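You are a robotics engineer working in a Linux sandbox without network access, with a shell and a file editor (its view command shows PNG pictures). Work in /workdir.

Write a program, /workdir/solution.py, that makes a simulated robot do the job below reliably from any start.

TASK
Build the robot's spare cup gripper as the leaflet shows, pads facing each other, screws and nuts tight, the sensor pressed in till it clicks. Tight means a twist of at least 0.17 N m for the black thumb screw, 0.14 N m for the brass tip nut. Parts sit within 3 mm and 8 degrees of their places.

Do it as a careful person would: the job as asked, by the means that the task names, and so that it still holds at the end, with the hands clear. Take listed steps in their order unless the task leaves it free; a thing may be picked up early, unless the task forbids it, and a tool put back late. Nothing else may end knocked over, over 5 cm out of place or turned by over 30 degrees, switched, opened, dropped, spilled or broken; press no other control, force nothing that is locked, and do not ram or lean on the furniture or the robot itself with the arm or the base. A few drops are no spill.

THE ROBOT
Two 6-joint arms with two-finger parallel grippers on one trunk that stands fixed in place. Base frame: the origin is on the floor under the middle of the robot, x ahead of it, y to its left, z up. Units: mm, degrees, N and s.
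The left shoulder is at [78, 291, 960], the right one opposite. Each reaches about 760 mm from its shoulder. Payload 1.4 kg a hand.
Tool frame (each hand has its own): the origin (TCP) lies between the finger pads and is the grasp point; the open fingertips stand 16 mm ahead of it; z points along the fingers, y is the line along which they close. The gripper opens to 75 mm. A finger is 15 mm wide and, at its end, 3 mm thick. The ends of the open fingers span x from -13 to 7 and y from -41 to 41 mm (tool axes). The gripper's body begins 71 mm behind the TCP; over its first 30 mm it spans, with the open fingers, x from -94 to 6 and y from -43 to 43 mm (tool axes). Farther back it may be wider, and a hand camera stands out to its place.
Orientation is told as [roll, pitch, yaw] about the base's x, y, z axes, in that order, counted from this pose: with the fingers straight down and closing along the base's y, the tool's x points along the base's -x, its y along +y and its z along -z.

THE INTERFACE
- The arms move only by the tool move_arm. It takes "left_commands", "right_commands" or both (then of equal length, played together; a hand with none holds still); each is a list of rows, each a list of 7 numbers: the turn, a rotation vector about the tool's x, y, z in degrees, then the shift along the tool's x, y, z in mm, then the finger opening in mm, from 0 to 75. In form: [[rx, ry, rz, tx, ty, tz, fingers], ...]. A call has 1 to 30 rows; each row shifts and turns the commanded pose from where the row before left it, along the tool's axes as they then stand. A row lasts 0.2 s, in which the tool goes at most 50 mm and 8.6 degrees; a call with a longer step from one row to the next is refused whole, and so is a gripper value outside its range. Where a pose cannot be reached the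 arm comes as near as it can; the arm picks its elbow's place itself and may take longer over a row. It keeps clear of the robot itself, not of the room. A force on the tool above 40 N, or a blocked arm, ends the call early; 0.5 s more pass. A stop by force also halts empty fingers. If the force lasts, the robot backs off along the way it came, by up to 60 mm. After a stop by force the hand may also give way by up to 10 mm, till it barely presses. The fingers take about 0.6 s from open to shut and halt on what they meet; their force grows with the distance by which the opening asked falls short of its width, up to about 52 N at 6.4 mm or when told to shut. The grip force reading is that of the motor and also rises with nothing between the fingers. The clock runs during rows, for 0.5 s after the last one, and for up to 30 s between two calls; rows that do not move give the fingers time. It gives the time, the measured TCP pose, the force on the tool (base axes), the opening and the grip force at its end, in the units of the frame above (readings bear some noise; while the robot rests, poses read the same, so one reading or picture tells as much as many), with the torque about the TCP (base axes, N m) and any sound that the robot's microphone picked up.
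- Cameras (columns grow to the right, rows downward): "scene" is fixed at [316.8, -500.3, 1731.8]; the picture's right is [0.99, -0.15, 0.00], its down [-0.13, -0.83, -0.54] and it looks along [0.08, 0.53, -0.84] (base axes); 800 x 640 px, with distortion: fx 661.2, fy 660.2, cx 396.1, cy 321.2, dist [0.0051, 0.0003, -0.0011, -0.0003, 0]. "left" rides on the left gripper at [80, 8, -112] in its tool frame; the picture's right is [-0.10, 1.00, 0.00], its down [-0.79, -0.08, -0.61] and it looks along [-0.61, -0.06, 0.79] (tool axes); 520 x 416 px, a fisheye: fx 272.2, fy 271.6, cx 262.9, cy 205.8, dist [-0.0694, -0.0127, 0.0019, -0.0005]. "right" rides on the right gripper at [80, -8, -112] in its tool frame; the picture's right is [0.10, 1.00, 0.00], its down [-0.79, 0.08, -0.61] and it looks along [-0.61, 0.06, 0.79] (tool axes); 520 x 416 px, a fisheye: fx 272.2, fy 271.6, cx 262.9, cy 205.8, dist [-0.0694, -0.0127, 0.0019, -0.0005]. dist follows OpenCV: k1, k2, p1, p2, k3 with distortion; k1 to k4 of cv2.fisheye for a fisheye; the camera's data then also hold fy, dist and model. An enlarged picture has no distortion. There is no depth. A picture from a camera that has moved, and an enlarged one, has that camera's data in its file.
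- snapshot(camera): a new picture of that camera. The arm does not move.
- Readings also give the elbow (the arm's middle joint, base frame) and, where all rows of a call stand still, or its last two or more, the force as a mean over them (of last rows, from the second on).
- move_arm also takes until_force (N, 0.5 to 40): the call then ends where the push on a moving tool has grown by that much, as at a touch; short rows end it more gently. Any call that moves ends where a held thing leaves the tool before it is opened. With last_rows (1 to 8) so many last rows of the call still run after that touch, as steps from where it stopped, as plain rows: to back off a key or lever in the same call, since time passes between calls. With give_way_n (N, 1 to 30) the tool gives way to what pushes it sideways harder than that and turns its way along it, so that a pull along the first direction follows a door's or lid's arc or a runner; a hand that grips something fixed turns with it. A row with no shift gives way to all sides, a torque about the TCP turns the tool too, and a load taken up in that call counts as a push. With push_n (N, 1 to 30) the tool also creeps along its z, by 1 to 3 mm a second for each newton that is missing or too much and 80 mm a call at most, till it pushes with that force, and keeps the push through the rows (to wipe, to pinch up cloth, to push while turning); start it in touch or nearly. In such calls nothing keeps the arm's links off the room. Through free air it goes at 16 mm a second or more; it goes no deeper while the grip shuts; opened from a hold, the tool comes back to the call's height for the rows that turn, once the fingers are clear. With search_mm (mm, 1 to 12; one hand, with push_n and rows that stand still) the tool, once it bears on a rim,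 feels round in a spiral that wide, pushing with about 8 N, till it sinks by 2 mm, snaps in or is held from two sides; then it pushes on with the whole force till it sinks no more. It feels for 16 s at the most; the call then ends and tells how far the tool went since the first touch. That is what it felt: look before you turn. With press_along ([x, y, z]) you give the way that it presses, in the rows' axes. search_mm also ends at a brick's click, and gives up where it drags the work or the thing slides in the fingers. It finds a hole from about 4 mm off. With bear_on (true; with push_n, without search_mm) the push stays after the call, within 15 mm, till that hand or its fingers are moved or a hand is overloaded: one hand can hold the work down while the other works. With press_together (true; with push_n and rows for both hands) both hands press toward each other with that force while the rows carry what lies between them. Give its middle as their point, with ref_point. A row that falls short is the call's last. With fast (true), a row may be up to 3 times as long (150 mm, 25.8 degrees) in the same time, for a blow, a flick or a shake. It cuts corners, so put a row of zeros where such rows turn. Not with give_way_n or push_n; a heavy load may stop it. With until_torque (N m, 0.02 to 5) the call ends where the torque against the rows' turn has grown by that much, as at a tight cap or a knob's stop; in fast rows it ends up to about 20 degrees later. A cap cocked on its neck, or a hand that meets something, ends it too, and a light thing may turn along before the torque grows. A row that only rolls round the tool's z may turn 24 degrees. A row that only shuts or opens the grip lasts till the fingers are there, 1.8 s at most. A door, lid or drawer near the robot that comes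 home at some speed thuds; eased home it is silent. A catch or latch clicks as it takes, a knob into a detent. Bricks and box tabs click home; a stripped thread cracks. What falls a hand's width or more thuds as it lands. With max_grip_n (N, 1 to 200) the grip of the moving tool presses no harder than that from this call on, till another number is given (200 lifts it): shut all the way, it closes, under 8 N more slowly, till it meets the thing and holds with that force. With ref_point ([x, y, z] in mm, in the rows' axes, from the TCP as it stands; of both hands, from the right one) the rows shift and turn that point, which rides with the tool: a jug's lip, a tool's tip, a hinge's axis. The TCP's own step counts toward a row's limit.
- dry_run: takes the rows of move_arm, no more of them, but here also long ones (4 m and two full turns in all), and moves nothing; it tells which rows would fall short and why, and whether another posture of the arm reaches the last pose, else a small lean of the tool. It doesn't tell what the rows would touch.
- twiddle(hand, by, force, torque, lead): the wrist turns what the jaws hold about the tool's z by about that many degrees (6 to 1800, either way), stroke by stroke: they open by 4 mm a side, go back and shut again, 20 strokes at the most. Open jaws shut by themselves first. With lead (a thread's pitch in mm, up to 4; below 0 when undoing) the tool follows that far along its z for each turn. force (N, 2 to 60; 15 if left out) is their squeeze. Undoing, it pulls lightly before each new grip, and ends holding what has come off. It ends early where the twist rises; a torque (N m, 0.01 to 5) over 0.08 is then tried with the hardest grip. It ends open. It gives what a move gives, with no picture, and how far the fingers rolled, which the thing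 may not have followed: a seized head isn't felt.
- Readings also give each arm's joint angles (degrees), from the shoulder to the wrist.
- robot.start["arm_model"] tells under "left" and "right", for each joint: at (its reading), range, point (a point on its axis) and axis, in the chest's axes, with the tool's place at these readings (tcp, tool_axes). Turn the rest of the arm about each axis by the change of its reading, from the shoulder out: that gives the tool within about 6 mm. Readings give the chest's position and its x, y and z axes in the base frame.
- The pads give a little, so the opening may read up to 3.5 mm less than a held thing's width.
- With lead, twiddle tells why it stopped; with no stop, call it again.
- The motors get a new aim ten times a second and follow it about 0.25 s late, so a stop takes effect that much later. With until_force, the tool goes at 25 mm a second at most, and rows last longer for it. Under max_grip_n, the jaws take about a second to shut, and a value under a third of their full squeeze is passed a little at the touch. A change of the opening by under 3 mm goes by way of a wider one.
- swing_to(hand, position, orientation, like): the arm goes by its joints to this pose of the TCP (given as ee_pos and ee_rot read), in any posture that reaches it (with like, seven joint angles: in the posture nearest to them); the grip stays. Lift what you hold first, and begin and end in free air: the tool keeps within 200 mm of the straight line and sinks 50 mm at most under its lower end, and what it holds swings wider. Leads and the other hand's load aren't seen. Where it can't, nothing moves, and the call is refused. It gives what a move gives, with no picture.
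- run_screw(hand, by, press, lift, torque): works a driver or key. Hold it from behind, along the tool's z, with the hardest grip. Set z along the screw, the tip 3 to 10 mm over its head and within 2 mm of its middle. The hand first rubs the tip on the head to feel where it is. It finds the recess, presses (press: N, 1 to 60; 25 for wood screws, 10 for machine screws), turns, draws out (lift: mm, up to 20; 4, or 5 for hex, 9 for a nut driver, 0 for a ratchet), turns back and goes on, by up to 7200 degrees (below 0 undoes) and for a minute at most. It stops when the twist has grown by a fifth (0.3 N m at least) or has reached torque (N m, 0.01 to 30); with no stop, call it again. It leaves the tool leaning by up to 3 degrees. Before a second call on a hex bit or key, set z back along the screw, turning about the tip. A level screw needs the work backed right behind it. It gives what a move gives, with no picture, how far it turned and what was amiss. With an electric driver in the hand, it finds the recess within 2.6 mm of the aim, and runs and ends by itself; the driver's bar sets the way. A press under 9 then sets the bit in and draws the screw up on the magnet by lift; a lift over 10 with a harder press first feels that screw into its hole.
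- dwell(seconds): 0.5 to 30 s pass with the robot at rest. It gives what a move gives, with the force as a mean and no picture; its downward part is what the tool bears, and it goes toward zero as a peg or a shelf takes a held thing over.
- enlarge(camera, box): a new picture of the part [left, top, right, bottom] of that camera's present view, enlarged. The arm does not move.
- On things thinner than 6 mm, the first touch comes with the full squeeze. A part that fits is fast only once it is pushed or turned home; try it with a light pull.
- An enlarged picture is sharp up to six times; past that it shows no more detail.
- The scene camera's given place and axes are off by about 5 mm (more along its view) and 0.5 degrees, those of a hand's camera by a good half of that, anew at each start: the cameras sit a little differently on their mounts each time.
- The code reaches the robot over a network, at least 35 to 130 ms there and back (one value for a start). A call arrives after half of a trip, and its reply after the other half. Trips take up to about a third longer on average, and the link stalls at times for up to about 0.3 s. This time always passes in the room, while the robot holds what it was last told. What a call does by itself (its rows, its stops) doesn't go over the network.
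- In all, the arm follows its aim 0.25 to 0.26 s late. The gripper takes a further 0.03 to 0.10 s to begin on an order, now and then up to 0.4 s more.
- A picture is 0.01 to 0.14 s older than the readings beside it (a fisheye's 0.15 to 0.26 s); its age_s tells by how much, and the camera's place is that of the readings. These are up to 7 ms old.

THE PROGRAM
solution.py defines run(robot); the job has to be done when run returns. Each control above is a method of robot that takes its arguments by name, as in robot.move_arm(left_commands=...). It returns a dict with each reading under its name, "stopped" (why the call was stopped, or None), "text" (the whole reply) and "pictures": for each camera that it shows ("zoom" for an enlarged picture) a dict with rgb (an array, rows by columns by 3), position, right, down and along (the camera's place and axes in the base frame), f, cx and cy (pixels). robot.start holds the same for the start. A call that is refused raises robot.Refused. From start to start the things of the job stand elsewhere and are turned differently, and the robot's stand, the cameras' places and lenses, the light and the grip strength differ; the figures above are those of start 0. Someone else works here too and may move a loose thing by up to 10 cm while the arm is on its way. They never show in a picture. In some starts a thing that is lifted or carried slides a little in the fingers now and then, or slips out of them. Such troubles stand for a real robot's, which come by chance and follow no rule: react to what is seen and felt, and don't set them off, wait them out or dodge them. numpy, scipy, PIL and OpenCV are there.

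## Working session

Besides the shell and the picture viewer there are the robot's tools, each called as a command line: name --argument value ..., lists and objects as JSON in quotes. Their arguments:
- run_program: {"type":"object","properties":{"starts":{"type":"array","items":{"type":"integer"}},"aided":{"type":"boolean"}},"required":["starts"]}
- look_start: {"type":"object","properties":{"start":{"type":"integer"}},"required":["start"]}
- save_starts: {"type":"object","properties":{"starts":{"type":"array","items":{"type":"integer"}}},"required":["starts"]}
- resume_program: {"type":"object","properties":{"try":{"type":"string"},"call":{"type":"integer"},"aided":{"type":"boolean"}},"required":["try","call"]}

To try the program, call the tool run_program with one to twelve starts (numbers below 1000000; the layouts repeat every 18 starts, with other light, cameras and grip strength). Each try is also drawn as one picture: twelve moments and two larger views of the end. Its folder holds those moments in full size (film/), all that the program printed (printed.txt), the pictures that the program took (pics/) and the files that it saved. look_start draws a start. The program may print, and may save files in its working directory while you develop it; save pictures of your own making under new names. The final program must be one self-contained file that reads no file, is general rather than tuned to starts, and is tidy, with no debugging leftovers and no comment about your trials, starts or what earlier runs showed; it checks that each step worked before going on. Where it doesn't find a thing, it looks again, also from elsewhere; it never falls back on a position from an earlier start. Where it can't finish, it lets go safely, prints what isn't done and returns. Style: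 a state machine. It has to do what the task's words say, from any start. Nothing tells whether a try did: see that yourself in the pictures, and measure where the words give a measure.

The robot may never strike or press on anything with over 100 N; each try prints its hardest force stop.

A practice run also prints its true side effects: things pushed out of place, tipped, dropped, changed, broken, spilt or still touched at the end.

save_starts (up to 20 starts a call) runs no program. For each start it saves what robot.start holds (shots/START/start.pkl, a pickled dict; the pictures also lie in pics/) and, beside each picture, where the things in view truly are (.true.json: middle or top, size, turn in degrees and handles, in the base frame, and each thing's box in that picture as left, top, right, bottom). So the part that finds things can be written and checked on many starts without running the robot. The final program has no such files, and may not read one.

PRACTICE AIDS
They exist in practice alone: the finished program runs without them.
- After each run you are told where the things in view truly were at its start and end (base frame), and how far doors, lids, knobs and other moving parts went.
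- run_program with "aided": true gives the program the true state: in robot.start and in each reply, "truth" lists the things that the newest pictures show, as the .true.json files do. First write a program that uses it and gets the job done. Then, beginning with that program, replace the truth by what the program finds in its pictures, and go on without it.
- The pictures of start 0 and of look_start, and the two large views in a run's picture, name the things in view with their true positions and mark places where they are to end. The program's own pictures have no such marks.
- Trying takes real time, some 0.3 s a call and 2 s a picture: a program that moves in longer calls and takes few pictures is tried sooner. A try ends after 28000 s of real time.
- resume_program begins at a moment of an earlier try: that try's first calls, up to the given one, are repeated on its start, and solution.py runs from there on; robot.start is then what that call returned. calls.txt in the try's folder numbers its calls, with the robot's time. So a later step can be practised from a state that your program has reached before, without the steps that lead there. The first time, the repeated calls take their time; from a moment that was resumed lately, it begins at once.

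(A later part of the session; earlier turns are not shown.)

```bash
cd /workdir; cat src/m8_finder.py src/m9_plan.py
```

```text
from m7_cell import *


# ----------------------------------------------------------------------------
# Finding loose things: patches of odd colour on the bench, matched first by silhouette, then by edges
# ----------------------------------------------------------------------------

DEBUG=0
def paint(mask, shape, pixels):
    """Fill in the silhouette of a shape, given the pixels of its corners."""
    pixels, first = np.clip(pixels * 8, -1e5, 1e5).round().astype(np.int32), 0
    for points, _ in shape.blocks:
        cv2.fillConvexPoly(mask, cv2.convexHull(pixels[first:first + len(points)]), 1, shift=3)
        first += len(points)
    return mask


def widened(mask, reach):
    size = 2 * int(np.ceil(reach)) + 1
    return cv2.dilate(mask.astype(np.uint8), cv2.getStructuringElement(cv2.MORPH_ELLIPSE, (size, size))) > 0


class Scan:
    """Where a view shows something on the bench that no known thing accounts for."""

    def __init__(self, cell, view, spot):
        self.cell, self.view = cell, view
        self.scale = min(1.0, view.mm_per_pixel(spot) / 0.7)
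        self.mm = view.mm_per_pixel(spot) / self.scale
        small = cv2.resize(view.tone, None, fx=self.scale, fy=self.scale, interpolation=cv2.INTER_AREA)
        red, green, blue = np.log(cv2.GaussianBlur(small, (0, 0), 0.6) + 4).transpose(2, 0, 1)
        colours = np.dstack([red - green, green - blue, green])
        self.size = green.shape
        ground = view.at_height(self.enlarged(np.indices(self.size)[::-1].transpose(1, 2, 0)), TABLE)
        ground = apply(inv(cell.housing), ground)[..., :2]
        self.open = ((ground > BENCH.min(0)) & (ground < BENCH.max(0))).all(-1)
        board = np.zeros(self.size, bool)
        for shape, frame, _ in cell.blockers() + [(s, view.camera @ place, g) for s, place, g in view.screens]:
            if shape is BOARD.shape:
                board = self.silhouette(shape, frame)
            else:
                self.cover(shape, frame)
        bare = colours[self.open & ~board] if (self.open & ~board).any() else colours[0]
        colours -= np.median(bare[bare[:, 2] < np.percentile(bare[:, 2], 25) + 0.4], axis=0)
        wood = np.median(colours[board], axis=0)[:2] if board.any() else np.ones(2)
        woody = np.clip(colours[..., :2] @ wood / (wood @ wood), 0, 1.3) * widened(board, 5 / self.mm)
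        self.odd = np.clip((norm(colours[..., :2] - woody[..., None] * wood) - 0.11) / 0.05, -1, 1)
        self.hue, self.tone = np.degrees(np.arctan2(colours[..., 1], colours[..., 0])), colours[..., 2]
        if "board" not in cell.fixtures:
            self.odd = np.maximum(self.odd, np.clip((self.tone - 0.45) / 0.1, -1, 1))

    def enlarged(self, pixels):
        return (pixels + 0.5) / self.scale - 0.5

    def project(self, points):
        return (self.view.project(points) + 0.5) * self.scale - 0.5

    def silhouette(self, shape, frame):
        return paint(np.zeros(self.size, np.uint8), shape, self.project(apply(frame, shape.corners()))) > 0

    def cover(self, shape, frame):
        self.open &= ~widened(self.silhouette(shape, frame), (4 if shape.ball()[1] > 100 else 2) / self.mm)

    def patches(self):
        """Masks of the unexplained patches, the largest first."""
        odd = cv2.morphologyEx((self.open & (self.odd > 0.5)).astype(np.uint8), cv2.MORPH_OPEN, np.ones((2, 2)))
        count, labels = cv2.connectedComponents(widened(odd, 2 / self.mm).astype(np.uint8))
        areas = np.bincount(labels[odd > 0], minlength=count) * self.mm ** 2
        return [(labels == k) & (odd > 0) for k in np.argsort(-areas) if areas[k] > 45]

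    def extent(self, patch):
        """Points round whatever makes a patch."""
        pixels = self.enlarged(cv2.convexHull(cv2.findNonZero(patch.astype(np.uint8))).reshape(-1, 2))
        return self.view.at_height(pixels, TABLE + 10)

    def evidence(self, kind, where=...):
        """From 1 where a pixel has the colour of this kind to -1 where it shows bare table."""
        hue, stray, darkest, lightest = kind.colour
        odd, tone = self.odd[where], self.tone[where]
        likely = (np.abs(wrap(self.hue[where] - hue)) < stray) & (tone > darkest) & (tone < lightest)
        dark = np.clip(-tone / 0.4 - 0.7, 0, 1.5 if kind.colour is BLACK else 1)
        plain = odd * (1 - dark) * (0.4 if kind.colour is STEEL else 1)
        return (np.where(odd > 0, odd * likely, plain) * self.open[where]).astype(np.float32)

    def suggests(self, kind, patch):
        """Whether enough of a patch has the colour of a kind."""
        area = (self.evidence(kind, patch) > 0).sum()
        return area > 0.2 * patch.sum() and area * self.mm ** 2 > 0.05 * kind.shape.ball()[1] ** 2

    def guesses(self, kind, patch):
        """For each way that a kind can lie: how much of a patch it accounts for, and its likeliest poses."""
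        evidence = self.evidence(kind)
        rows, columns = np.nonzero(patch & (evidence > 0))
        centre, radius = kind.shape.ball()
        middle = np.array([columns.mean(), rows.mean()])
        coarse = max(1.0, radius / self.mm / 32)
        half = int(1.25 * radius / self.mm / coarse)
        reach = int(min(0.7 * radius / self.mm + 0.2 * max(np.ptp(rows), np.ptp(columns)), 80 / self.mm) / coarse)
        window = cv2.warpAffine(cv2.GaussianBlur(evidence, (0, 0), 0.4 * coarse),
                                np.c_[np.eye(2) / coarse, half + reach - middle / coarse], (2 * (half + reach) + 1,) * 2)
        for rest, _ in kind.rests:
            height, matches = apply(rest, centre)[2], []
            footing = self.footing(middle, height, kind)
            for yaw in kind.yaws(rest, 15 / max(1, radius // 28, kind.turns // 2)):
                pixels = (self.project(apply(flat(*footing, yaw) @ rest, kind.shape.corners())) - middle) / coarse + half
                template = paint(np.zeros((2 * half + 1,) * 2, np.float32), kind.shape, pixels)
                _, match, _, shift = cv2.minMaxLoc(cv2.matchTemplate(window, template, cv2.TM_CCORR))
                if match > 0.2 * template.sum():
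                    matches.append((match * coarse ** 2, yaw, middle + np.subtract(shift, reach) * coarse))
            matches.sort(key=lambda entry: -entry[0])
            if matches:
                yield matches[0][0], kind, [flat(*self.footing(pixel, height, kind), yaw) @ rest
                                            for match, yaw, pixel in matches[:12] if match > 0.85 * matches[0][0]]

    def footing(self, pixel, height, kind):
        """Where a thing stands whose middle shows at this pixel, so high over its foot."""
        for level in self.cell.levels(kind):
            x, y, _ = self.view.at_height(self.enlarged(pixel), level + height)
            if self.cell.level_at((x, y), kind) >= level:
                return x, y, level

    def identify(self, patch, kinds):
        """The part that makes a patch, or None."""
        guesses = [guess for kind in kinds if self.suggests(kind, patch) for guess in self.guesses(kind, patch)]
        best, merit = None, 0.0
        for match, kind, frames in guesses:
            if all(match > (0.85 if other is kind else 0.55) * rival for rival, other, _ in guesses):
                found = self.cell.fit_resting(kind, frames, self.view, 5.0)
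                found.score -= 0.07 * (tilt_of(found.frame) > 20)
                worth = found.evidence() * match
                if DEBUG: print(kind.name,round(match),round(tilt_of(found.frame)),round(yaw_of(found.frame)),round(found.score,2),found.count,round(worth))
                if found.score > 0.4 and worth > merit:
                    best, merit = Part(kind, found.frame, found.score), worth
        return best

    def parts(self, kinds, extent):
        """Add to the cell the parts that show within these points, and return them."""
        wanted = np.zeros(self.size, np.uint8)
        cv2.fillConvexPoly(wanted, cv2.convexHull(self.project(extent).round().astype(np.int32)), 1)
        found = []
        while patches := [patch for patch in self.patches() if wanted[patch].mean() > 0.3]:
            part = self.identify(patches[0], kinds)
            if part:
                found.append(part)
                self.cell.add(part)
                self.cover(part.kind.shape, part.frame)
            if not part or self.open[patches[0]].mean() > 0.9:
                self.open &= ~patches[0]
        return found


def survey(cell, look, area, kinds):
    """Look at an area, then closely at each odd patch in it, and add what is recognised to the cell."""
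    wide = Scan(cell, look(area), area.mean(0))
    for patch in wide.patches():
        if (patch & wide.open).sum() * wide.mm ** 2 < 45 or not any(wide.suggests(kind, patch) for kind in kinds):
            continue
        extent = wide.extent(patch)
        close = Scan(cell, look(extent, 35), extent.mean(0))
        for part in close.parts(kinds, extent):
            wide.cover(part.kind.shape, part.frame)
from m8_finder import *


# ----------------------------------------------------------------------------
# Planning: which arm holds a part how, and where it sets it down on the way if one hold will not do
# ----------------------------------------------------------------------------

class Hold:
    """A way to hold a kind of part: the tool's pose in the part's frame."""

    def __init__(self, kind, tool, width, cost, rough):
        self.kind, self.tool, self.width, self.cost, self.rough = kind, tool, width, cost, rough

    def fits(self):
        return all(clearance(shape, self.tool, self.kind.shape, np.eye(4), 3) > 0.5
                   for shape in (jaws_shape(self.width + (8 if self.rough else 3)), wrist_shape()))


@functools.lru_cache(None)
def holds_of(kind):
    """Each grip at every pitch; slanting fingers take the part nearer to their leading corner."""
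    holds, pitches = [], [-55, -45, -35, -25, *range(-170, 181, 10)]
    for grip in kind.grips + kind.rough_grips:
        (point, heading, width, depths), rough = grip, grip in kind.rough_grips
        for side, pitch, depth in itertools.product((0,) if kind.round else (0, 180), pitches, depths):
            tool = (flat(*point, heading + side) @ spin(y=pitch) @ pose(axes=FINGERS_DOWN)
                    @ flat(2.5 * np.sin(np.radians(2 * pitch)), 0, depth - 16))
            cost = 0.25 * (depths[0] - depth) + 0.03 * norm(np.subtract(point, kind.grips[0][0]))
            holds.append(Hold(kind, tool, width, cost + 2.5 * rough, rough))
    return holds


class Move:
    """One arm takes a part from one pose to another, which is a seat or a place on the table."""

    def __init__(self, part, arm, hold, start, end, seat, cost):
        self.part, self.arm, self.hold, self.start, self.end, self.seat, self.cost = part, arm, hold, start, end, seat, cost


class Planner:
    """A graph of places and of holds by an arm; an edge is a tool pose, checked for room only when it is wanted."""

    RELAY = 2.5
    SIDE_ROOM = 6

    def __init__(self, cell, parts, seats):
        self.cell, self.kind, self.holds = cell, parts[0].kind, holds_of(parts[0].kind)
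        self.parts, self.seats = parts, seats
        self.edges = []
        self.places = [self.levelled(part.frame) for part in self.parts]
        self.places += [shifted(seat.home(cell.housing), UP * seat.rest) for seat in seats]
        self.ends = len(self.places)
        self.connect(range(len(self.parts)), 0.5, 60)
        self.connect(range(len(self.parts), self.ends), 1.0, seats[0].top + 25)

    def levelled(self, frame):
        """A round part's pose, turned about its axis so that the jaws close level if it lies."""
        lying = self.kind.round and abs(frame[2, 2]) < 0.9
        return frame @ flat(yaw=np.degrees(np.arctan2(frame[2, 1], frame[2, 0]))) if lying else frame

    def connect(self, numbers, care, rise, extra=0.0):
        """Add the edges of some places."""
        hold_tools, hold_costs, rough = (np.array([getattr(hold, key) for hold in self.holds]) for key in ("tool", "cost", "rough"))
        local = self.kind.alike[:, None] @ hold_tools[None]
        for number in numbers:
            place = self.places[number]
            heights = place[2] @ local
            usable = (heights[..., 2] < -0.25) & (np.abs(heights[..., 1]) < 0.35)
            if number >= len(self.parts):
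                usable &= ~rough | (number >= self.ends and tilt_of(place) < 5)
            alike, hold = np.nonzero(usable)
            lowest = [(heights[alike, hold] @ raised(shape.corners(), 1).T).min(1) for shape in (jaws_shape(20), wrist_shape())]
            floor = min(TABLE, apply(place, self.kind.shape.corners())[:, 2].min())
            clear = (lowest[0] > floor + 0.5) & (lowest[1] > floor + 6)
            alike, hold = alike[clear], hold[clear]
            tools = place @ local[alike, hold]
            for index, arm in enumerate(self.cell.arms):
                cost = care * self.cell.strain(arm, tools, rise) + hold_costs[hold] / 2 + extra + 0.01
                self.edges.append(np.c_[np.full(len(hold), number), 2 * hold + index, alike, cost, 0 * hold][cost < 50])

    def add_relays(self, nearest=-150):
        """Add free spots on the table, with every way for the part to lie there. A screw may be let topple over."""
        cell, kind = self.cell, self.kind
        rests = list(kind.rests)
        if kind is SCREW and any(tilt_of(part.frame) > 170 for part in self.parts):
            rests.append((kind.grounded(spin(y=100)), 16))
        radius = min(norm(apply(kind.rests[0][0], kind.shape.corners())[:, :2]).max(), 60)
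        pillar = Shape("pillar")
        pillar.block(circle(radius, count=12), 0, 40)
        spots = apply(cell.housing, grid(span(420, 30), np.arange(nearest, 160 - radius, 30), (-HOUSING_HEIGHT,)))
        spots = np.vstack([spots] + [np.r_[part.centre()[:2], TABLE] for part in self.parts if nearest < 0])
        rooms = np.array([min(clearance(pillar, pose(spot), *thing, 30) for thing in cell.standing(*self.near(spot)))
                          for spot in spots])
        left, right = (norm((spots - arm.chain.base)[:, :2]) for arm in cell.arms)
        wishes = [np.maximum(left, right)] + [np.abs(far - wish) + share * norm(spots - cell.housing[:3, 3])
                                              for far in (left, right) for wish, share in ((270, 0.2), (400, 0.2), (520, 0.2), (430, -0.1))]
        spots = list(spots[np.unique([np.argmin(wish - 5 * rooms + 1e4 * (rooms < 10)) for wish in wishes])])
        if kind is COVER and "board" in cell.fixtures:
            spots += list(apply(cell.fixtures["board"][1], grid((-70, 0, 70), (0,), (16,))))
        for spot, (rest, tipping) in itertools.product(spots, rests):
            if tipping > 15:
                first, lying = len(self.places), abs(rest[2, 2]) < 0.9
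                self.places += [flat(*spot, yaw) @ rest for yaw in kind.yaws(rest, 20)]
                self.connect(range(first, len(self.places)), 0.5, 60, self.RELAY / 2 + lying * (1 + kind.round) + 10 / tipping)

    def near(self, spot):
        return [part for part in self.parts if norm((part.centre() - spot)[:2]) < 1]

    def crowding(self, number, node, frame):
        """What it costs that the hand has little room at a place, or a poor view of it."""
        hold, arm = self.holds[node // 2], self.cell.arms[node % 2]
        if not hold.fits:
            return np.inf
        tool, room = frame @ hold.tool, 8.0
        left_out = self.near(apply(frame, self.kind.shape.ball()[0]))
        seated = len(self.parts) <= number < self.ends
        if number >= self.ends and self.cell.room([(self.kind.shape, shifted(frame, UP * 9))], 8, *left_out) < 7:
            return np.inf
        wide = hold.width + (self.SIDE_ROOM if seated else 2 * self.SIDE_ROOM)
        for rise, opening in ((0, wide), (0, hold.width), (12, wide), (30, wide), (55, wide)):
            raised_tool = shifted(tool, UP * rise)
            room = min(self.cell.room([(jaws_shape(opening), raised_tool)], room, *left_out, floor=False),
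                       self.cell.room([(wrist_shape(), raised_tool)], room + 5, *left_out) - 5)
            if room < 0.8:
                return np.inf
        return 3 / room - 3 / 8 + self.blindness(arm, tool, frame, left_out, seated)

    def blindness(self, arm, tool, frame, left_out, seated):
        rise = UP * self.seats[0].entries[-1] * seated
        tool, corners = shifted(tool, rise), self.kind.shape.corners()
        points, eye = apply(frame, corners[::len(corners) // 24 + 1]) + rise, apply(tool, arm.mount[:3, 3])
        cost = 3 * np.any([hidden(points, eye, *thing, -2) for thing in self.cell.standing(*left_out)], 0).mean() ** 2
        if seated:
            solids = arm.solids(tool, 20)[:2] + [(arm.links(arm.chain.inverse(tool)[0][0]), np.eye(4))]
            cost += 0.5 * np.any([hidden(points, self.cell.eye[:3, 3], *solid) for solid in solids], 0).mean()
            cost += (max(np.degrees(np.arcsin(unit(eye - tool[:3, 3])[2])) - 62, 0) / 18) ** 2
        return cost

    def easiest_pick(self):
        """What it costs at the least to pick up the first part."""
        edges, least = np.vstack(self.edges[:2]), np.inf
        for _, node, alike, cost, _ in edges[np.argsort(edges[:, 3])]:
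            if cost < least:
                least = min(least, cost + self.crowding(0, int(node), self.places[0] @ self.kind.alike[int(alike)]))
        return least

    def best(self, direct=True):
        """The first move on the cheapest way from a part to a seat, or None."""
        edges = np.vstack(self.edges)
        self.edges = [edges]
        count, (place, node, alike) = len(self.places), edges[:, :3].astype(int).T
        source = place < len(self.parts)
        for _ in range(1500):
            reach, carried = np.full(count, np.inf), np.full(2 * len(self.holds), np.inf)
            reach[len(self.parts):self.ends] = 0
            for _ in range(0 if count == self.ends else 3):
                np.minimum.at(carried, node, np.where(source, np.inf, reach[place] + edges[:, 3]))
                np.minimum.at(reach, place, carried[node] + edges[:, 3])
            fetched, ending = carried + np.inf, ~source if direct else place >= self.ends
            np.minimum.at(fetched, node, np.where(ending, reach[place] + edges[:, 3], np.inf))
            totals = np.where(source, fetched[node] + edges[:, 3], np.inf)
            if totals.min(initial=np.inf) == np.inf:
                break
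            way = [totals.argmin()]
            while True:
                way.append(np.argmin(np.where(ending & (node == node[way[-1]]), reach[place] + edges[:, 3], np.inf)))
                at, ending = place[way[-1]], ~source
                if at < self.ends:
                    break
                way.append(np.argmin(np.where(place == at, carried[node] + edges[:, 3], np.inf)))
            frames = [self.places[place[k]] @ self.kind.alike[alike[k]] for k in way]
            if edges[way, 4].all():
                seat = self.seats[at - len(self.parts)] if len(way) == 2 else None
                hold, index = divmod(node[way[0]], 2)
                return Move(self.parts[place[way[0]]], self.cell.arms[index], self.holds[hold], *frames[:2], seat, totals.min())
            for k, frame in zip(way, frames):
                if not edges[k, 4]:
                    edges[k, 3:] += self.crowding(place[k], node[k], frame), 1
        return None


def plan(cell, seats):
    planner = Planner(cell, cell.loose(seats[0].kind), seats)
    move = planner.best()
    if move is None or move.cost > Planner.RELAY + 1.5:
        planner.add_relays()
        move = planner.best() or move
    return move


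def foresee(cell, steps):
    """Note on each part how hard it will be to pick up when its turn comes, with the assembly grown so far."""
    real = cell.parts
    for seats in steps:
        ghosts = [Part(seat.kind, seat.home(cell.housing), 1.0) for seat in seats]
        parts, cell.parts = cell.loose(seats[0].kind), cell.parts + ghosts[1:]
        for part in parts:
            part.outlook = Planner(cell, [part], seats).easiest_pick()
        cell.parts = [part for part in cell.parts if part not in parts] + ghosts[:1]
    cell.parts = real


def plan_ahead(cell, later_steps):
    """A move that fetches a part from where the growing assembly would put it out of reach, or None."""
    for seats in later_steps:
        for part in cell.loose(seats[0].kind):
            if part.outlook > 5 and (planner := Planner(cell, [part], seats)).easiest_pick() < part.outlook - 3:
                planner.add_relays(nearest=30)
                if move := planner.best(direct=False):
                    return move
    return None


def plan_strokes(cell, seat):
    """The arm, the tool's pose and the clockwise stroke from it that turn a screw or nut soonest."""
    frame, angles, best = seat.frame(cell.housing), np.arange(0, -720, -10.0), (np.inf, None)
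    for hold in holds_of(seat.kind):
        if hold.tool[2, 2] > -0.3 or not hold.fits:
            continue
        tools = orbit(frame @ hold.tool, frame[:3, 3], angles)
        roomy = [cell.room([(jaws_shape(hold.width + 9), tool), (wrist_shape(), tool)], 4, seat.part) >= 3.5 for tool in tools[:36]]
        for arm in cell.arms:
            joints, spare = arm.chain.inverse(tools)
            smooth = np.abs(np.diff(joints, axis=0, prepend=joints[:1])).max(1) < 30
            for elbow in (60, 45, 30):
                usable = np.tile(roomy, 2) & smooth & (spare > 9) & (joints[:, 2] > elbow) & (cell.strain(arm, tools, 30) < np.inf)
                for first, last in np.flatnonzero(np.diff(np.r_[0, usable, 0])).reshape(-1, 2):
                    stroke = angles[first] - angles[last - 1]
                    cost = (110 / (stroke + 1e-3) + (60 - elbow) / 50 + 1 + hold.tool[2, 2] + hold.cost / 3
                            + 0.2 * (arm is not cell.working) + 0.3 * arm.wariness(tools[first:last]).mean())
                    if stroke > 20 and cost < best[0]:
                        best = cost, (arm, hold, tools[first], stroke)
    return best[1]
```

```bash
cd /workdir; cat src/m5_vision.py src/m6_arm.py
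```

```text
from m3_shapes import *


# ----------------------------------------------------------------------------
# Pictures, and fitting shapes to their edges
# ----------------------------------------------------------------------------

class View:
    """An enlarged picture, its camera's pose, and what of the robot stands before it, told in the camera's frame."""

    def __init__(self, picture, camera, screens=()):
        self.rgb = np.asarray(picture["rgb"])
        self.f = picture["f"]
        self.centre = np.array([picture["cx"], picture["cy"]]) - 0.5
        self.size = np.array(self.rgb.shape[1::-1])
        self.camera, self.screens = camera, screens
        self.tone = cv2.GaussianBlur(self.rgb.astype(np.float32), (0, 0), 0.7)
        self.cache = {}

    def project(self, points):
        local = apply(inv(self.camera), points)
        return local[..., :2] / np.maximum(local[..., 2:], 1.0) * self.f + self.centre

    def rays(self, pixels):
        slopes = (np.asarray(pixels, float) - self.centre) / self.f
        return np.concatenate([slopes, np.ones_like(slopes[..., :1])], -1) @ self.camera[:3, :3].T

    def at_height(self, pixels, z):
        rays = self.rays(pixels)
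        return self.camera[:3, 3] + rays * (z - self.camera[2, 3]) / np.minimum(rays[..., 2:], -1e-3)

    def inside(self, pixels, border=3):
        return ((pixels > border) & (pixels < self.size - 1 - border)).all(-1)

    def shows(self, points, blockers=()):
        seen, eye = self.inside(self.project(points)), self.camera[:3, 3]
        for shape, frame, grow in [(s, self.camera @ place, g) for s, place, g in self.screens] + list(blockers):
            seen[seen] = ~hidden(points[seen], eye, shape, frame, grow)
        return seen

    def mm_per_pixel(self, point):
        return max(apply(inv(self.camera), point)[2], 30.0) / self.f


def sample(image, pixels):
    spots = np.ascontiguousarray(pixels, np.float32).reshape(len(pixels), -1, 2)
    values = cv2.remap(image, spots, None, cv2.INTER_LINEAR, borderMode=cv2.BORDER_REPLICATE)
    return values.reshape(pixels.shape[:-1] + image.shape[2:])


class Outline:
    """The edge points of a rigid group of shapes that one view shows."""

    def __init__(self, view, group, frame, blockers=(), spacing=7.0):
        self.view = view
        eye = view.camera[:3, 3]
        placed = [(shape, frame @ place, 0.6) for shape, place in group]
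        points, directions, numbers = [], [], []
        for index, (shape, place) in enumerate(group):
            world = frame @ place
            mm = view.mm_per_pixel(apply(world, shape.ball()[0]))
            local, along, edge = shape.edge_points(apply(inv(world), eye), spacing * mm)
            spots = apply(world, local)
            seen = view.shows(spots, placed[:index] + placed[index + 1:] + list(blockers))
            points.append(apply(place, local[seen]))
            directions.append(along[seen] @ place[:3, :3].T)
            numbers.append(edge[seen] + 1000 * index)
        self.points, self.directions, self.numbers = np.vstack(points), np.vstack(directions), np.concatenate(numbers)

    def pixels(self, frame):
        return self.view.project(apply(frame, self.points))

    def scan(self, frame, reach):
        """Measure the edge strength along each point's normal, up to reach pixels either way."""
        self.origins = self.pixels(frame)
        tangents = unit(self.view.project(apply(frame, self.points + 0.1 * self.directions)) - self.origins)
        self.normals = tangents[:, ::-1] * [1, -1]
        self.reach = int(np.ceil(reach))
        offsets = np.arange(-self.reach - 1, self.reach + 2, dtype=np.float32)
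        line = self.origins[:, None] + offsets[:, None] * self.normals[:, None]
        before, middle, after = (sample(self.view.tone, line + side * tangents[:, None]) for side in (-1.5, 0, 1.5))
        profile = (before + middle + after) / 3
        self.strength = norm(profile[:, 2:] - profile[:, :-2]) / 2 * self.view.inside(line[:, 1:-1], 1)
        along = norm(after - before)[:, 1:-1] / 3
        faint = 0.03 * (profile[:, 1:-1].mean(2) + 40)
        self.quality = self.strength ** 2 / (self.strength ** 2 + 6 * along ** 2 + faint ** 2)

    def peaks(self, count=4):
        """The offsets and qualities of the best few edges on each normal."""
        left, here, right = self.strength[:, :-2], self.strength[:, 1:-1], self.strength[:, 2:]
        nearby = cv2.dilate(self.strength.astype(np.float32), np.ones((1, 9), np.uint8))[:, 1:-1]
        quality = self.quality[:, 1:-1] * ((here > left) & (here >= right)) * np.minimum(1, 1.5 * here / (nearby + 1e-6))
        fraction = np.clip(0.5 * (right - left) / np.maximum(2 * here - left - right, 1e-6), -0.5, 0.5)
        best = np.argsort(-quality, axis=1)[:, :count]
        return best + 1 - self.reach + np.take_along_axis(fraction, best, 1), np.take_along_axis(quality, best, 1)

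    def moved(self, frame):
        return ((self.pixels(frame) - self.origins) * self.normals).sum(1)

    def jacobian(self, frame):
        """How many pixels each point moves along its normal for a step of the frame."""
        to_camera = inv(self.view.camera) @ frame
        local = apply(to_camera, self.points)
        depth = local[:, 2:]
        pull = np.c_[self.normals, -(self.normals * local[:, :2]).sum(1, keepdims=True) / depth] * self.view.f / depth
        pull = pull @ to_camera[:3, :3]
        return np.c_[pull, np.radians(np.cross(self.points, pull))]


class Fit:
    def __init__(self, frame, score=0.0, count=0, information=None):
        self.frame, self.score, self.count = frame, score, count
        self.information = np.zeros((6, 6)) if information is None else information

    def evidence(self):
        """How strongly the edges speak for this pose, beyond what chance would give."""
        return (self.score - 0.3) * np.sqrt(self.count)


def fit(views, group, frame, slack, blockers=(), reaches=(10, 4), anchor=None, spacing=7.0):
    """Refine the pose of a group of shapes. slack tells how far each of its six steps may stray from anchor."""
    anchor = frame if anchor is None else anchor
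    stiffness = np.diag(1 / np.square(slack)) if np.ndim(slack) == 1 else slack
    for reach in reaches:
        outlines = [Outline(view, group, frame, blockers, spacing) for view in views]
        outlines = [outline for outline in outlines if len(outline.points) > 3]
        if sum(len(outline.points) for outline in outlines) < 10:
            return Fit(frame)
        for outline in outlines:
            outline.scan(frame, reach + 2)
        offsets, quality = (np.vstack(part) for part in zip(*(outline.peaks() for outline in outlines)))
        jacobian = np.vstack([outline.jacobian(frame) for outline in outlines])
        for width in np.geomspace(max(reach / 2, 1.0), max(reach / 8, 0.7), 7):
            misses = offsets - np.concatenate([outline.moved(frame) for outline in outlines])[:, None]
            votes = quality * np.exp(-0.5 * (misses / width) ** 2)
            support = votes.sum(1)
            weights = support / (support + 0.3) / (2 * width) ** 2
            miss = (votes * misses).sum(1) / (support + 1e-9)
            information = jacobian.T @ (jacobian * weights[:, None])
            pull = jacobian.T @ (weights * miss) - stiffness @ step_of(inv(anchor) @ frame)
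            frame = frame @ step(np.linalg.solve(information + stiffness, pull))
    leeway = max(1.2, 0.35 / views[0].mm_per_pixel(frame[:3, 3]))
    score = (quality * np.exp(-0.5 * (misses / leeway) ** 2)).max(1).mean()
    return Fit(frame, float(score), len(miss), information)


def sweep(views, group, frame, steps, blockers=(), blur=2.0, spacing=9.0):
    """How well the edges match after each of many small steps of the frame."""
    total, count = np.zeros(len(steps)), 0
    for view in views:
        outline = Outline(view, group, frame, blockers, spacing)
        if len(outline.points) < 4:
            continue
        pixels = outline.pixels(frame)
        tangents = view.project(apply(frame, outline.points + 0.1 * outline.directions)) - pixels
        bins = np.round(np.arctan2(tangents[:, 1], tangents[:, 0]) / np.pi * 8).astype(int) % 8
        flow = np.stack([(outline.pixels(frame @ step(0.1 * axis)) - pixels) * 10 for axis in np.eye(6)])
        maps, scale = edge_maps(view, blur)
        spots = ((pixels + np.tensordot(steps, flow, 1) + 0.5) / scale + 1).astype(np.int32)
        columns = np.clip(spots[..., 0], 0, maps.shape[2] - 1)
        rows = np.clip(spots[..., 1], 0, maps.shape[1] - 1)
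        total += maps[bins, rows, columns].sum(1)
        count += len(pixels)
    return total / max(count, 12)


def edge_maps(view, blur):
    """For eight directions, how clearly an edge of that direction passes within blur pixels."""
    if "edges" not in view.cache:
        dx, dy = (cv2.Sobel(np.log(view.tone + 40), cv2.CV_32F, *order, scale=0.125) for order in ((1, 0), (0, 1)))
        xx, xy, yy = (cv2.GaussianBlur(cv2.transform(a * b, np.ones((1, 3))), (0, 0), 0.8)
                      for a, b in ((dx, dx), (dx, dy), (dy, dy)))
        view.cache["edges"] = []
        for angle in np.arange(8) * np.pi / 8:
            sine, cosine = float(np.sin(angle)), float(np.cos(angle))
            across = sine * sine * xx - 2 * sine * cosine * xy + cosine * cosine * yy
            view.cache["edges"].append(across / (across + 5 * (xx + yy - across) + 0.04 ** 2))
    blur = int(round(blur))
    scale = max(1, blur // 2)
    if blur not in view.cache:
        kernel = np.ones((blur // 2 * 2 + 1,) * 2, np.uint8)
        maps = [cv2.resize(cv2.dilate(edges, kernel), None, fx=1 / scale, fy=1 / scale, interpolation=cv2.INTER_AREA)
                for edges in view.cache["edges"]]
        view.cache[blur] = np.stack([np.pad(cv2.GaussianBlur(m, (0, 0), 0.4 * blur / scale), 1) for m in maps])
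    return view.cache[blur], scale


def search(views, group, frames, reach, slack, blockers=(), level=True, keep=2):
    """Fit a group that lies within reach of one of the frames: on their level, or else across the first view."""
    mm = views[0].mm_per_pixel(frames[0][:3, 3])
    blur = int(np.clip(reach / mm / 18, 2, 6)) * 2
    offsets = span(reach, 0.8 * blur * mm)
    shifts = grid(offsets, offsets, (0,)) @ (np.eye(3) if level else views[0].camera[:3, :3].T)
    guesses = []
    for frame in frames:
        steps = np.c_[shifts @ frame[:3, :3], 0 * shifts]
        scores = sweep(views[:1], group, frame, steps, blockers, blur)
        for _ in range(keep):
            best = scores.argmax()
            guesses.append((scores[best], shifted(frame, shifts[best])))
            scores[norm(shifts - shifts[best]) < 2.5 * blur * mm] = -1
    guesses.sort(key=lambda guess: -guess[0])
    fits = [fit(views, group, frame, slack, blockers, (2.2 * blur, 1.1 * blur, 3)) for _, frame in guesses[:keep]]
    return max(fits, key=lambda found: found.score)


def search_along(views, group, frame, steps, slack, blockers=()):
    """Fit a group that lies near the frame, after one of these steps."""
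    scores, fits = sweep(views, group, frame, steps, blockers), []
    floor = 0.9 * scores.max()
    while len(fits) < 2 and scores.max() >= floor:
        best = steps[scores.argmax()]
        fits.append(fit(views, group, frame @ step(best), slack, blockers, (6, 3), frame))
        scores[norm(steps - best) < 1.2] = -1
    return max(fits, key=lambda found: found.score)


def search_in_depth(views, group, frame, doubt, stiffness, blockers=()):
    """Fit a group whose distance from the first view's camera is in doubt by about so much; its size tells."""
    sight = unit(apply(frame, group[0][0].ball()[0]) - views[0].camera[:3, 3])
    along = np.r_[sight @ frame[:3, :3], 0, 0, 0]
    stiffness = stiffness + 100 * np.outer(along, along)

    def fit_at(depth):
        return fit(views, group, shifted(frame, sight * depth), stiffness, blockers, (8, 4, 3), spacing=5.0)

    depths = span(2.5 * doubt, 1.7)
    odds = np.exp([60 * fit_at(depth).score - 0.5 * (depth / doubt) ** 2 for depth in depths])
    return fit_at(odds @ depths / odds.sum())


def slack_about(frame, pivot, slack):
    """The stiffness of a frame that may stray by slack along and about the axes of pivot."""
    carried = carry_step(inv(pivot) @ frame)
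    return carried.T @ np.diag(1 / np.square(slack)) @ carried


def plan_view(view, frame, xs, ys):
    """The picture laid onto the xy plane of a frame: rows follow xs, columns ys."""
    points = apply(frame, np.stack(np.meshgrid(xs, ys, [0.0], indexing="ij"), -1)[:, :, 0])
    pixels = view.project(points)
    return sample(view.tone, pixels), view.inside(pixels)
from m2_kin import *
from m4_parts import *
from m5_vision import *


# ----------------------------------------------------------------------------
# One arm. Tool poses are true ones unless they are called commands.
# ----------------------------------------------------------------------------

class Setback(Exception):
    """Something did not go as planned; the state machine tries again."""


def camera_of(picture):
    axes = np.transpose([picture["right"], picture["down"], picture["along"]])
    return pose(picture["position"], Rotation.from_matrix(axes).as_matrix())


def box_round(lens, local, smallest):
    """The part of a camera's whole picture that shows these points of the camera's frame."""
    slopes = local[:, :2] / np.maximum(local[:, 2:], 5.0)
    if lens["model"] == "fisheye":
        radius = np.maximum(norm(slopes), 1e-6)
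        angle = np.minimum(np.arctan(radius), 1.05)
        slopes = slopes * (angle * np.polyval(np.r_[lens["dist"][::-1], 1], angle ** 2) / radius)[:, None]
    size = np.array(np.shape(lens["rgb"])[1::-1])
    pixels = np.clip(slopes * lens["f"] + (lens["cx"], lens["cy"]), 0, size)
    half = np.minimum(np.maximum(np.ptp(pixels, axis=0), smallest), size) / 2
    centre = np.clip((pixels.min(0) + pixels.max(0)) / 2, half, size - half)
    return [int(round(value)) for value in np.r_[centre - half, centre + half]]


class Arm:
    WIDEST = 75.0
    FOLDED = np.array([0.0, -18, 116, 72, 90, 0])
    FRICTION = np.array([0.06, 0.26, 0.12, 0.58, 0.52, 0.57])
    LAG = np.array([0, 0, 0, 0.3, 0.3, 0.3])
    STIFFNESS = np.array([3.0, 7, 6, 0.16, 0.15, 0.11])
    ONSET = np.array([0.15, 0.3, 0.3, 0.62, 0.6, 0.62])
    BACKLASH = np.array([0.156, 0.07, 0, 0.03, 0.08, 0.058])

    def __init__(self, cell, side):
        start = cell.robot.start
        self.cell, self.side = cell, side
        self.chain = Chain(start["arm_model"][side], np.array(start["chest position"]))
        self.lens = start["pictures"][side]
        self.joints = np.zeros(6)
        self.read(start)
        self.aim, self.corrections = self.reading, 0
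        self.asked = self.WIDEST
        self.mount = inv(self.reading) @ camera_of(self.lens)
        self.calibration = Calibration(self.chain, self.mount)
        self.calibrated = False
        self.trim = np.eye(4)
        self.held, self.grasp = None, None
        self.failures = []
        self.parked = self.FOLDED + (-45, 0, 0, 0, 0, 0)

    def read(self, reply):
        side = self.side
        axes = Rotation.from_euler("xyz", reply[side + "_ee_rot"], degrees=True).as_matrix() @ FINGERS_DOWN
        self.reading = pose(reply[side + "_ee_pos"], axes)
        self.motors = np.array(reply[side + "_joint angles"], float)[Chain.MOVING]
        finer = self.chain.inverse(self.reading)[0][0]
        if np.abs(finer - self.motors).max() < 1:
            self.motors = finer
        self.joints = np.clip(self.joints, self.motors - self.BACKLASH, self.motors + self.BACKLASH)
        self.force = np.array(reply[side + "_force"], float)
        self.torque = np.array(reply[side + "_wrist_torque"], float)
        self.opening = float(reply[side + "_opening"])

    def tool_at(self, joints):
        return self.trim @ self.calibration.camera(joints) @ inv(self.mount)

    def tool(self):
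        return self.tool_at(self.joints)

    def command_for(self, tool):
        command = tool
        for _ in range(3):
            joints = self.chain.inverse(command)[0][0]
            command = tool @ inv(self.tool_at(joints)) @ self.chain.forward(joints)[0]
        return command

    def joints_for(self, tool):
        """The joint angles that come nearest to this tool pose."""
        joints = self.chain.inverse(self.command_for(tool))[0][0]
        return np.clip(joints, self.chain.limits[:, 0] + 1, self.chain.limits[:, 1] - 1)

    def wariness(self, tools):
        """How often a step has lately failed near each of these tool poses."""
        return sum(((norm(tools[:, :3, 3] - failed[:3, 3]) < 50) & (np.einsum("nij,ij->n", tools[:, :3, :3], failed[:3, :3]) > 2.85)
                    for failed in self.failures), np.zeros(len(tools)))

    def solids(self, tool, opening=None):
        solids = [(jaws_shape(round(self.opening if opening is None else opening)), tool), (wrist_shape(), tool)]
        return solids + ([(self.held.kind.shape, tool @ self.grasp)] if self.held else [])

    def links(self, joints):
        """A rough shape of the arm from its foot to its wrist."""
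        shape, points = Shape("arm"), self.chain.forward(joints)[1]
        points[0, 2] -= 40
        for ends in zip(points[:4], points[1:]):
            shape.hull(np.vstack([end + 36 * grid(*[(-1, 1)] * 3) for end in ends]))
        return shape

    def jaws(self):
        """The jaws as they hide things; pads that press on a part don't hide its sides."""
        return jaws_shape(round(self.opening + (2.6 if self.held else 0)))

    def blockers(self):
        tool = self.tool()
        return [(self.jaws(), tool, 0.8), (wrist_shape(), tool, -3), (self.links(self.joints), np.eye(4), 0)]

    # Moving

    def play(self, commands, rest=2, **options):
        """Send one row for each command. Returns why the arm stopped early, or None."""
        rows = []
        for command in commands:
            for piece in self.line_to(command, 49.0, sharpest=25.5 if "fast" in options else 8.5):
                change, self.aim = step_of(inv(self.aim) @ piece), piece
                rows.append([*map(float, change[3:]), *map(float, change[:3]), self.asked])
        rows += [[0.0] * 6 + [self.asked]] * rest
        for first in range(0, len(rows), 30):
            reply = self.cell.call("move_arm", **{self.side + "_commands": rows[first:first + 30]}, **options)
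            if reply["stopped"] or "out of reach" in reply["text"]:
                self.aim, self.corrections = self.reading, 0
                return reply["stopped"] or "out of reach"
        return None

    def line_to(self, command, pace=20.0, start=None, sharpest=7.0):
        start = self.aim if start is None else start
        distance, angle = gap(start, command)
        count = int(np.ceil(max(distance / pace, angle / sharpest, 1e-3)))
        return [blend(start, command, (k + 1) / count) for k in range(count)]

    def shift(self, by, pace=20.0, **options):
        return self.play(self.line_to(shifted(self.aim, by), pace), **options)

    def lead(self, change):
        """How far past their goal the joints have to be sent for friction to let them move by this much."""
        lead = self.FRICTION * np.sign(change)
        for _ in range(12):
            lead = self.FRICTION * np.tanh((change + lead) / self.ONSET)
        return lead

    def steer(self, tool, pace=15.0, free=True, **options):
        """Go straight to a tool pose, allowing for backlash and friction. free: nothing is touched on the way."""
        way = self.chain.inverse(self.line_to(self.command_for(tool), pace, self.chain.forward(self.joints)[0]))[0]
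        way += self.BACKLASH * np.tanh((way - self.joints) / 0.04)
        stopped = self.play([self.chain.forward(motors)[0] for motors in way + self.lead(way - self.motors)], **options)
        if free and not stopped:
            self.correct_aim(way[-1])
        return stopped

    def correct_aim(self, expected):
        """The motors' aim is not told; where they come to rest in free air shows it."""
        share = max(0.2, 1 / (1.6 + self.corrections))
        self.aim = self.chain.forward(self.chain.inverse(self.aim)[0][0] + share * (self.motors - expected))[0]
        self.corrections += 1

    def miss(self, tool, points):
        """How far the worst of these points of the tool lies from where it should; height counts less."""
        return norm((apply(tool, points) - apply(self.tool(), points)) * (1, 1, 0.4)).max()

    def settle(self, tool, within=0.7, tries=4, points=((0, 0, 10),), pace=15.0):
        for _ in range(tries):
            if self.miss(tool, points) < within and gap(self.tool(), tool)[1] < max(within, 0.9):
                break
            self.steer(tool, pace)

    def circle(self, tool, centre, by, drift, opening, **options):
        """Set the jaws, then turn from a tool pose about the vertical through a drifting point; the wrist is sent ahead."""
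        shares = np.linspace(0, 1, int(abs(by) / 16) + 3)
        shares = 0.7 * shares + 0.3 * (0.5 - 0.5 * np.cos(np.pi * shares))
        tools = [shifted(turned, share * drift) for share, turned in zip(shares, orbit(tool, centre, by * shares))]
        way = self.chain.inverse([self.command_for(tool) for tool in tools])[0]
        rates = np.gradient(way, axis=0)[1:]
        sent = way[1:] + self.lead(rates)
        sent[:-1] += rates[:-1] * self.LAG
        self.asked = float(opening)
        return self.play([self.aim] + [self.chain.forward(joints)[0] for joints in sent], 1, fast=True, **options)

    def press(self, joints, force):
        """Send the soft joints as far past these angles as it takes to push down with this force."""
        tool, points, axes = self.chain.forward(joints)
        moments = (axes * np.cross(apply(tool, (0, 0, 10)) - points, -UP * force)).sum(1) / 1000
        return self.play(self.line_to(self.chain.forward(joints + moments / self.STIFFNESS)[0], 3.0))

    def relax(self):
        """Stop pushing on whatever the hand is caught in."""
        self.play([self.reading])

    def rise(self, height, pace=6.0):
        self.steer(shifted(self.tool(), UP * height), pace, free=False)

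    def set_jaws(self, opening, **options):
        self.asked = float(np.clip(opening, 0, self.WIDEST))
        self.play([], rest=2, **options)

    def route(self, goal, height, opening):
        """Joint angles on a way up to this height, across and down to the goal, and the room that it lacks."""
        ladders = []
        for joints in (self.joints, goal):
            tool = self.tool_at(joints)
            rises = np.arange(height - tool[2, 3], 0, -35.0)[::-1]
            ladders.append([joints] + [self.joints_for(shifted(tool, UP * rise)) for rise in rises])
        up, down = ladders
        count = int(np.ceil(np.abs((down[-1] - up[-1]) / (3, 4, 4, 8, 8, 12)).max() + 1e-3))
        way = up[:-1] + list(np.linspace(up[-1], down[-1], count + 1)) + down[-2::-1]
        tools = [self.tool_at(joints) for joints in way]
        rooms = np.array([self.cell.room(self.solids(tool, opening), 25, self.held) for tool in tools])
        spots = np.array([tool[:3, 3] for tool in tools])
        wanted = np.minimum(22, np.minimum(*(min(rooms[k], 8) - 2 + 0.5 * norm((spots - spots[k])[:, :2]) for k in (0, -1))))
        return way, max(0.0, (wanted - rooms).max())

    def swing(self, goal, opening=None):
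        """Go to these joint angles, over whatever stands in the way."""
        self.cell.make_way(self)
        self.asked = self.asked if opening is None else float(min(opening, self.WIDEST))
        widest = self.opening if self.held else max(self.opening, self.asked)
        lowest = min(self.tool()[2, 3], self.tool_at(goal)[2, 3])
        if norm((self.tool() - self.tool_at(goal))[:2, 3]) > 60:
            hanging = self.tool()[2, 3] - min(apply(frame, shape.corners())[:, 2].min() for shape, frame in self.solids(self.tool()))
            tallest = max([kind.height for kind in KINDS if self.cell.loose(kind) or self.cell.lacking(kind)], default=0)
            lowest = max(lowest, TABLE + tallest + 12 + hanging)
        best = None
        for height in np.r_[lowest, np.arange(lowest + 25, TABLE + 330, 30)]:
            way, lack = self.route(goal, height, widest)
            if best is None or lack < best[1] - 1:
                best = way, lack
            if lack < 1:
                break
        commands = [self.aim]
        for joints in best[0][1:]:
            commands += self.line_to(self.chain.forward(joints)[0], 8.0, commands[-1])
        if stopped := self.play(thinned(commands, 32 if self.held else 44), rest=3):
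            raise Setback("the %s arm was stopped on its way: %s" % (self.side, stopped))
        self.corrections = 0
        self.correct_aim(goal - self.lead(goal - best[0][-2]))

    def travel(self, tool, opening=None, within=2.0):
        if gap(self.tool(), tool)[0] > 80:
            self.trim = np.eye(4)
        self.swing(self.joints_for(tool), opening)
        if within:
            self.settle(tool, within, 2)

    # Looking

    def view(self, points, margin=8.0):
        """An enlarged picture of these points and so much round them."""
        camera = self.tool() @ self.mount
        local = apply(inv(camera), points)
        local = np.vstack([local + corner for corner in grid((-margin, margin), (-margin, margin), (0,))])
        reply = self.cell.call("enlarge", camera=self.side, box=box_round(self.lens, local, 87))
        return View(reply["pictures"]["zoom"], camera, [(self.jaws(), inv(self.mount), 0.8)])

    def viewpoints(self, target, distances, slants):
        """Tool poses within reach, and their joint angles, from which the camera sees a point past the fingers."""
        heading = np.degrees(np.arctan2(*(target - self.chain.base)[1::-1]))
        lean, swing, roll, distance, slant = grid(np.arange(-30, 76, 15), span(40, 20), span(100, 25), distances, slants).T
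        tools = (flat(yaw=heading) @ turns(np.outer(lean, (0, -1, 0))) @ turns(np.outer(swing, (1, 0, 0)))
                 @ turns(np.outer(roll, UP)) @ pose(axes=FINGERS_DOWN))
        seen = self.mount[:3, 3] + distance[:, None] * turns(np.outer(slant, (0, -1, 0)))[:, :3, 2]
        tools[:, :3, 3] = target - np.einsum("nij,nj->ni", tools[:, :3, :3], seen)
        joints, spare = self.chain.inverse(tools)
        usable = (spare > 7) & (joints[:, 2] > 42)
        return tools[usable], joints[usable]


def thinned(commands, pace):
    """Rows as long as allowed along a finely stepped way, with a gentle start and end."""
    kept, last = [], commands[0]
    left = np.r_[np.cumsum([gap(a, b)[0] for a, b in zip(commands, commands[1:])][::-1])[::-1], 0]
    for k in range(1, len(commands) - 1):
        distance, angle = gap(last, commands[k + 1])
        if angle > 8.4 or distance > min(pace, 16 + 0.5 * min(left[k], left[0] - left[k])):
            last = commands[k]
            kept.append(last)
    return kept + commands[-1:]
```

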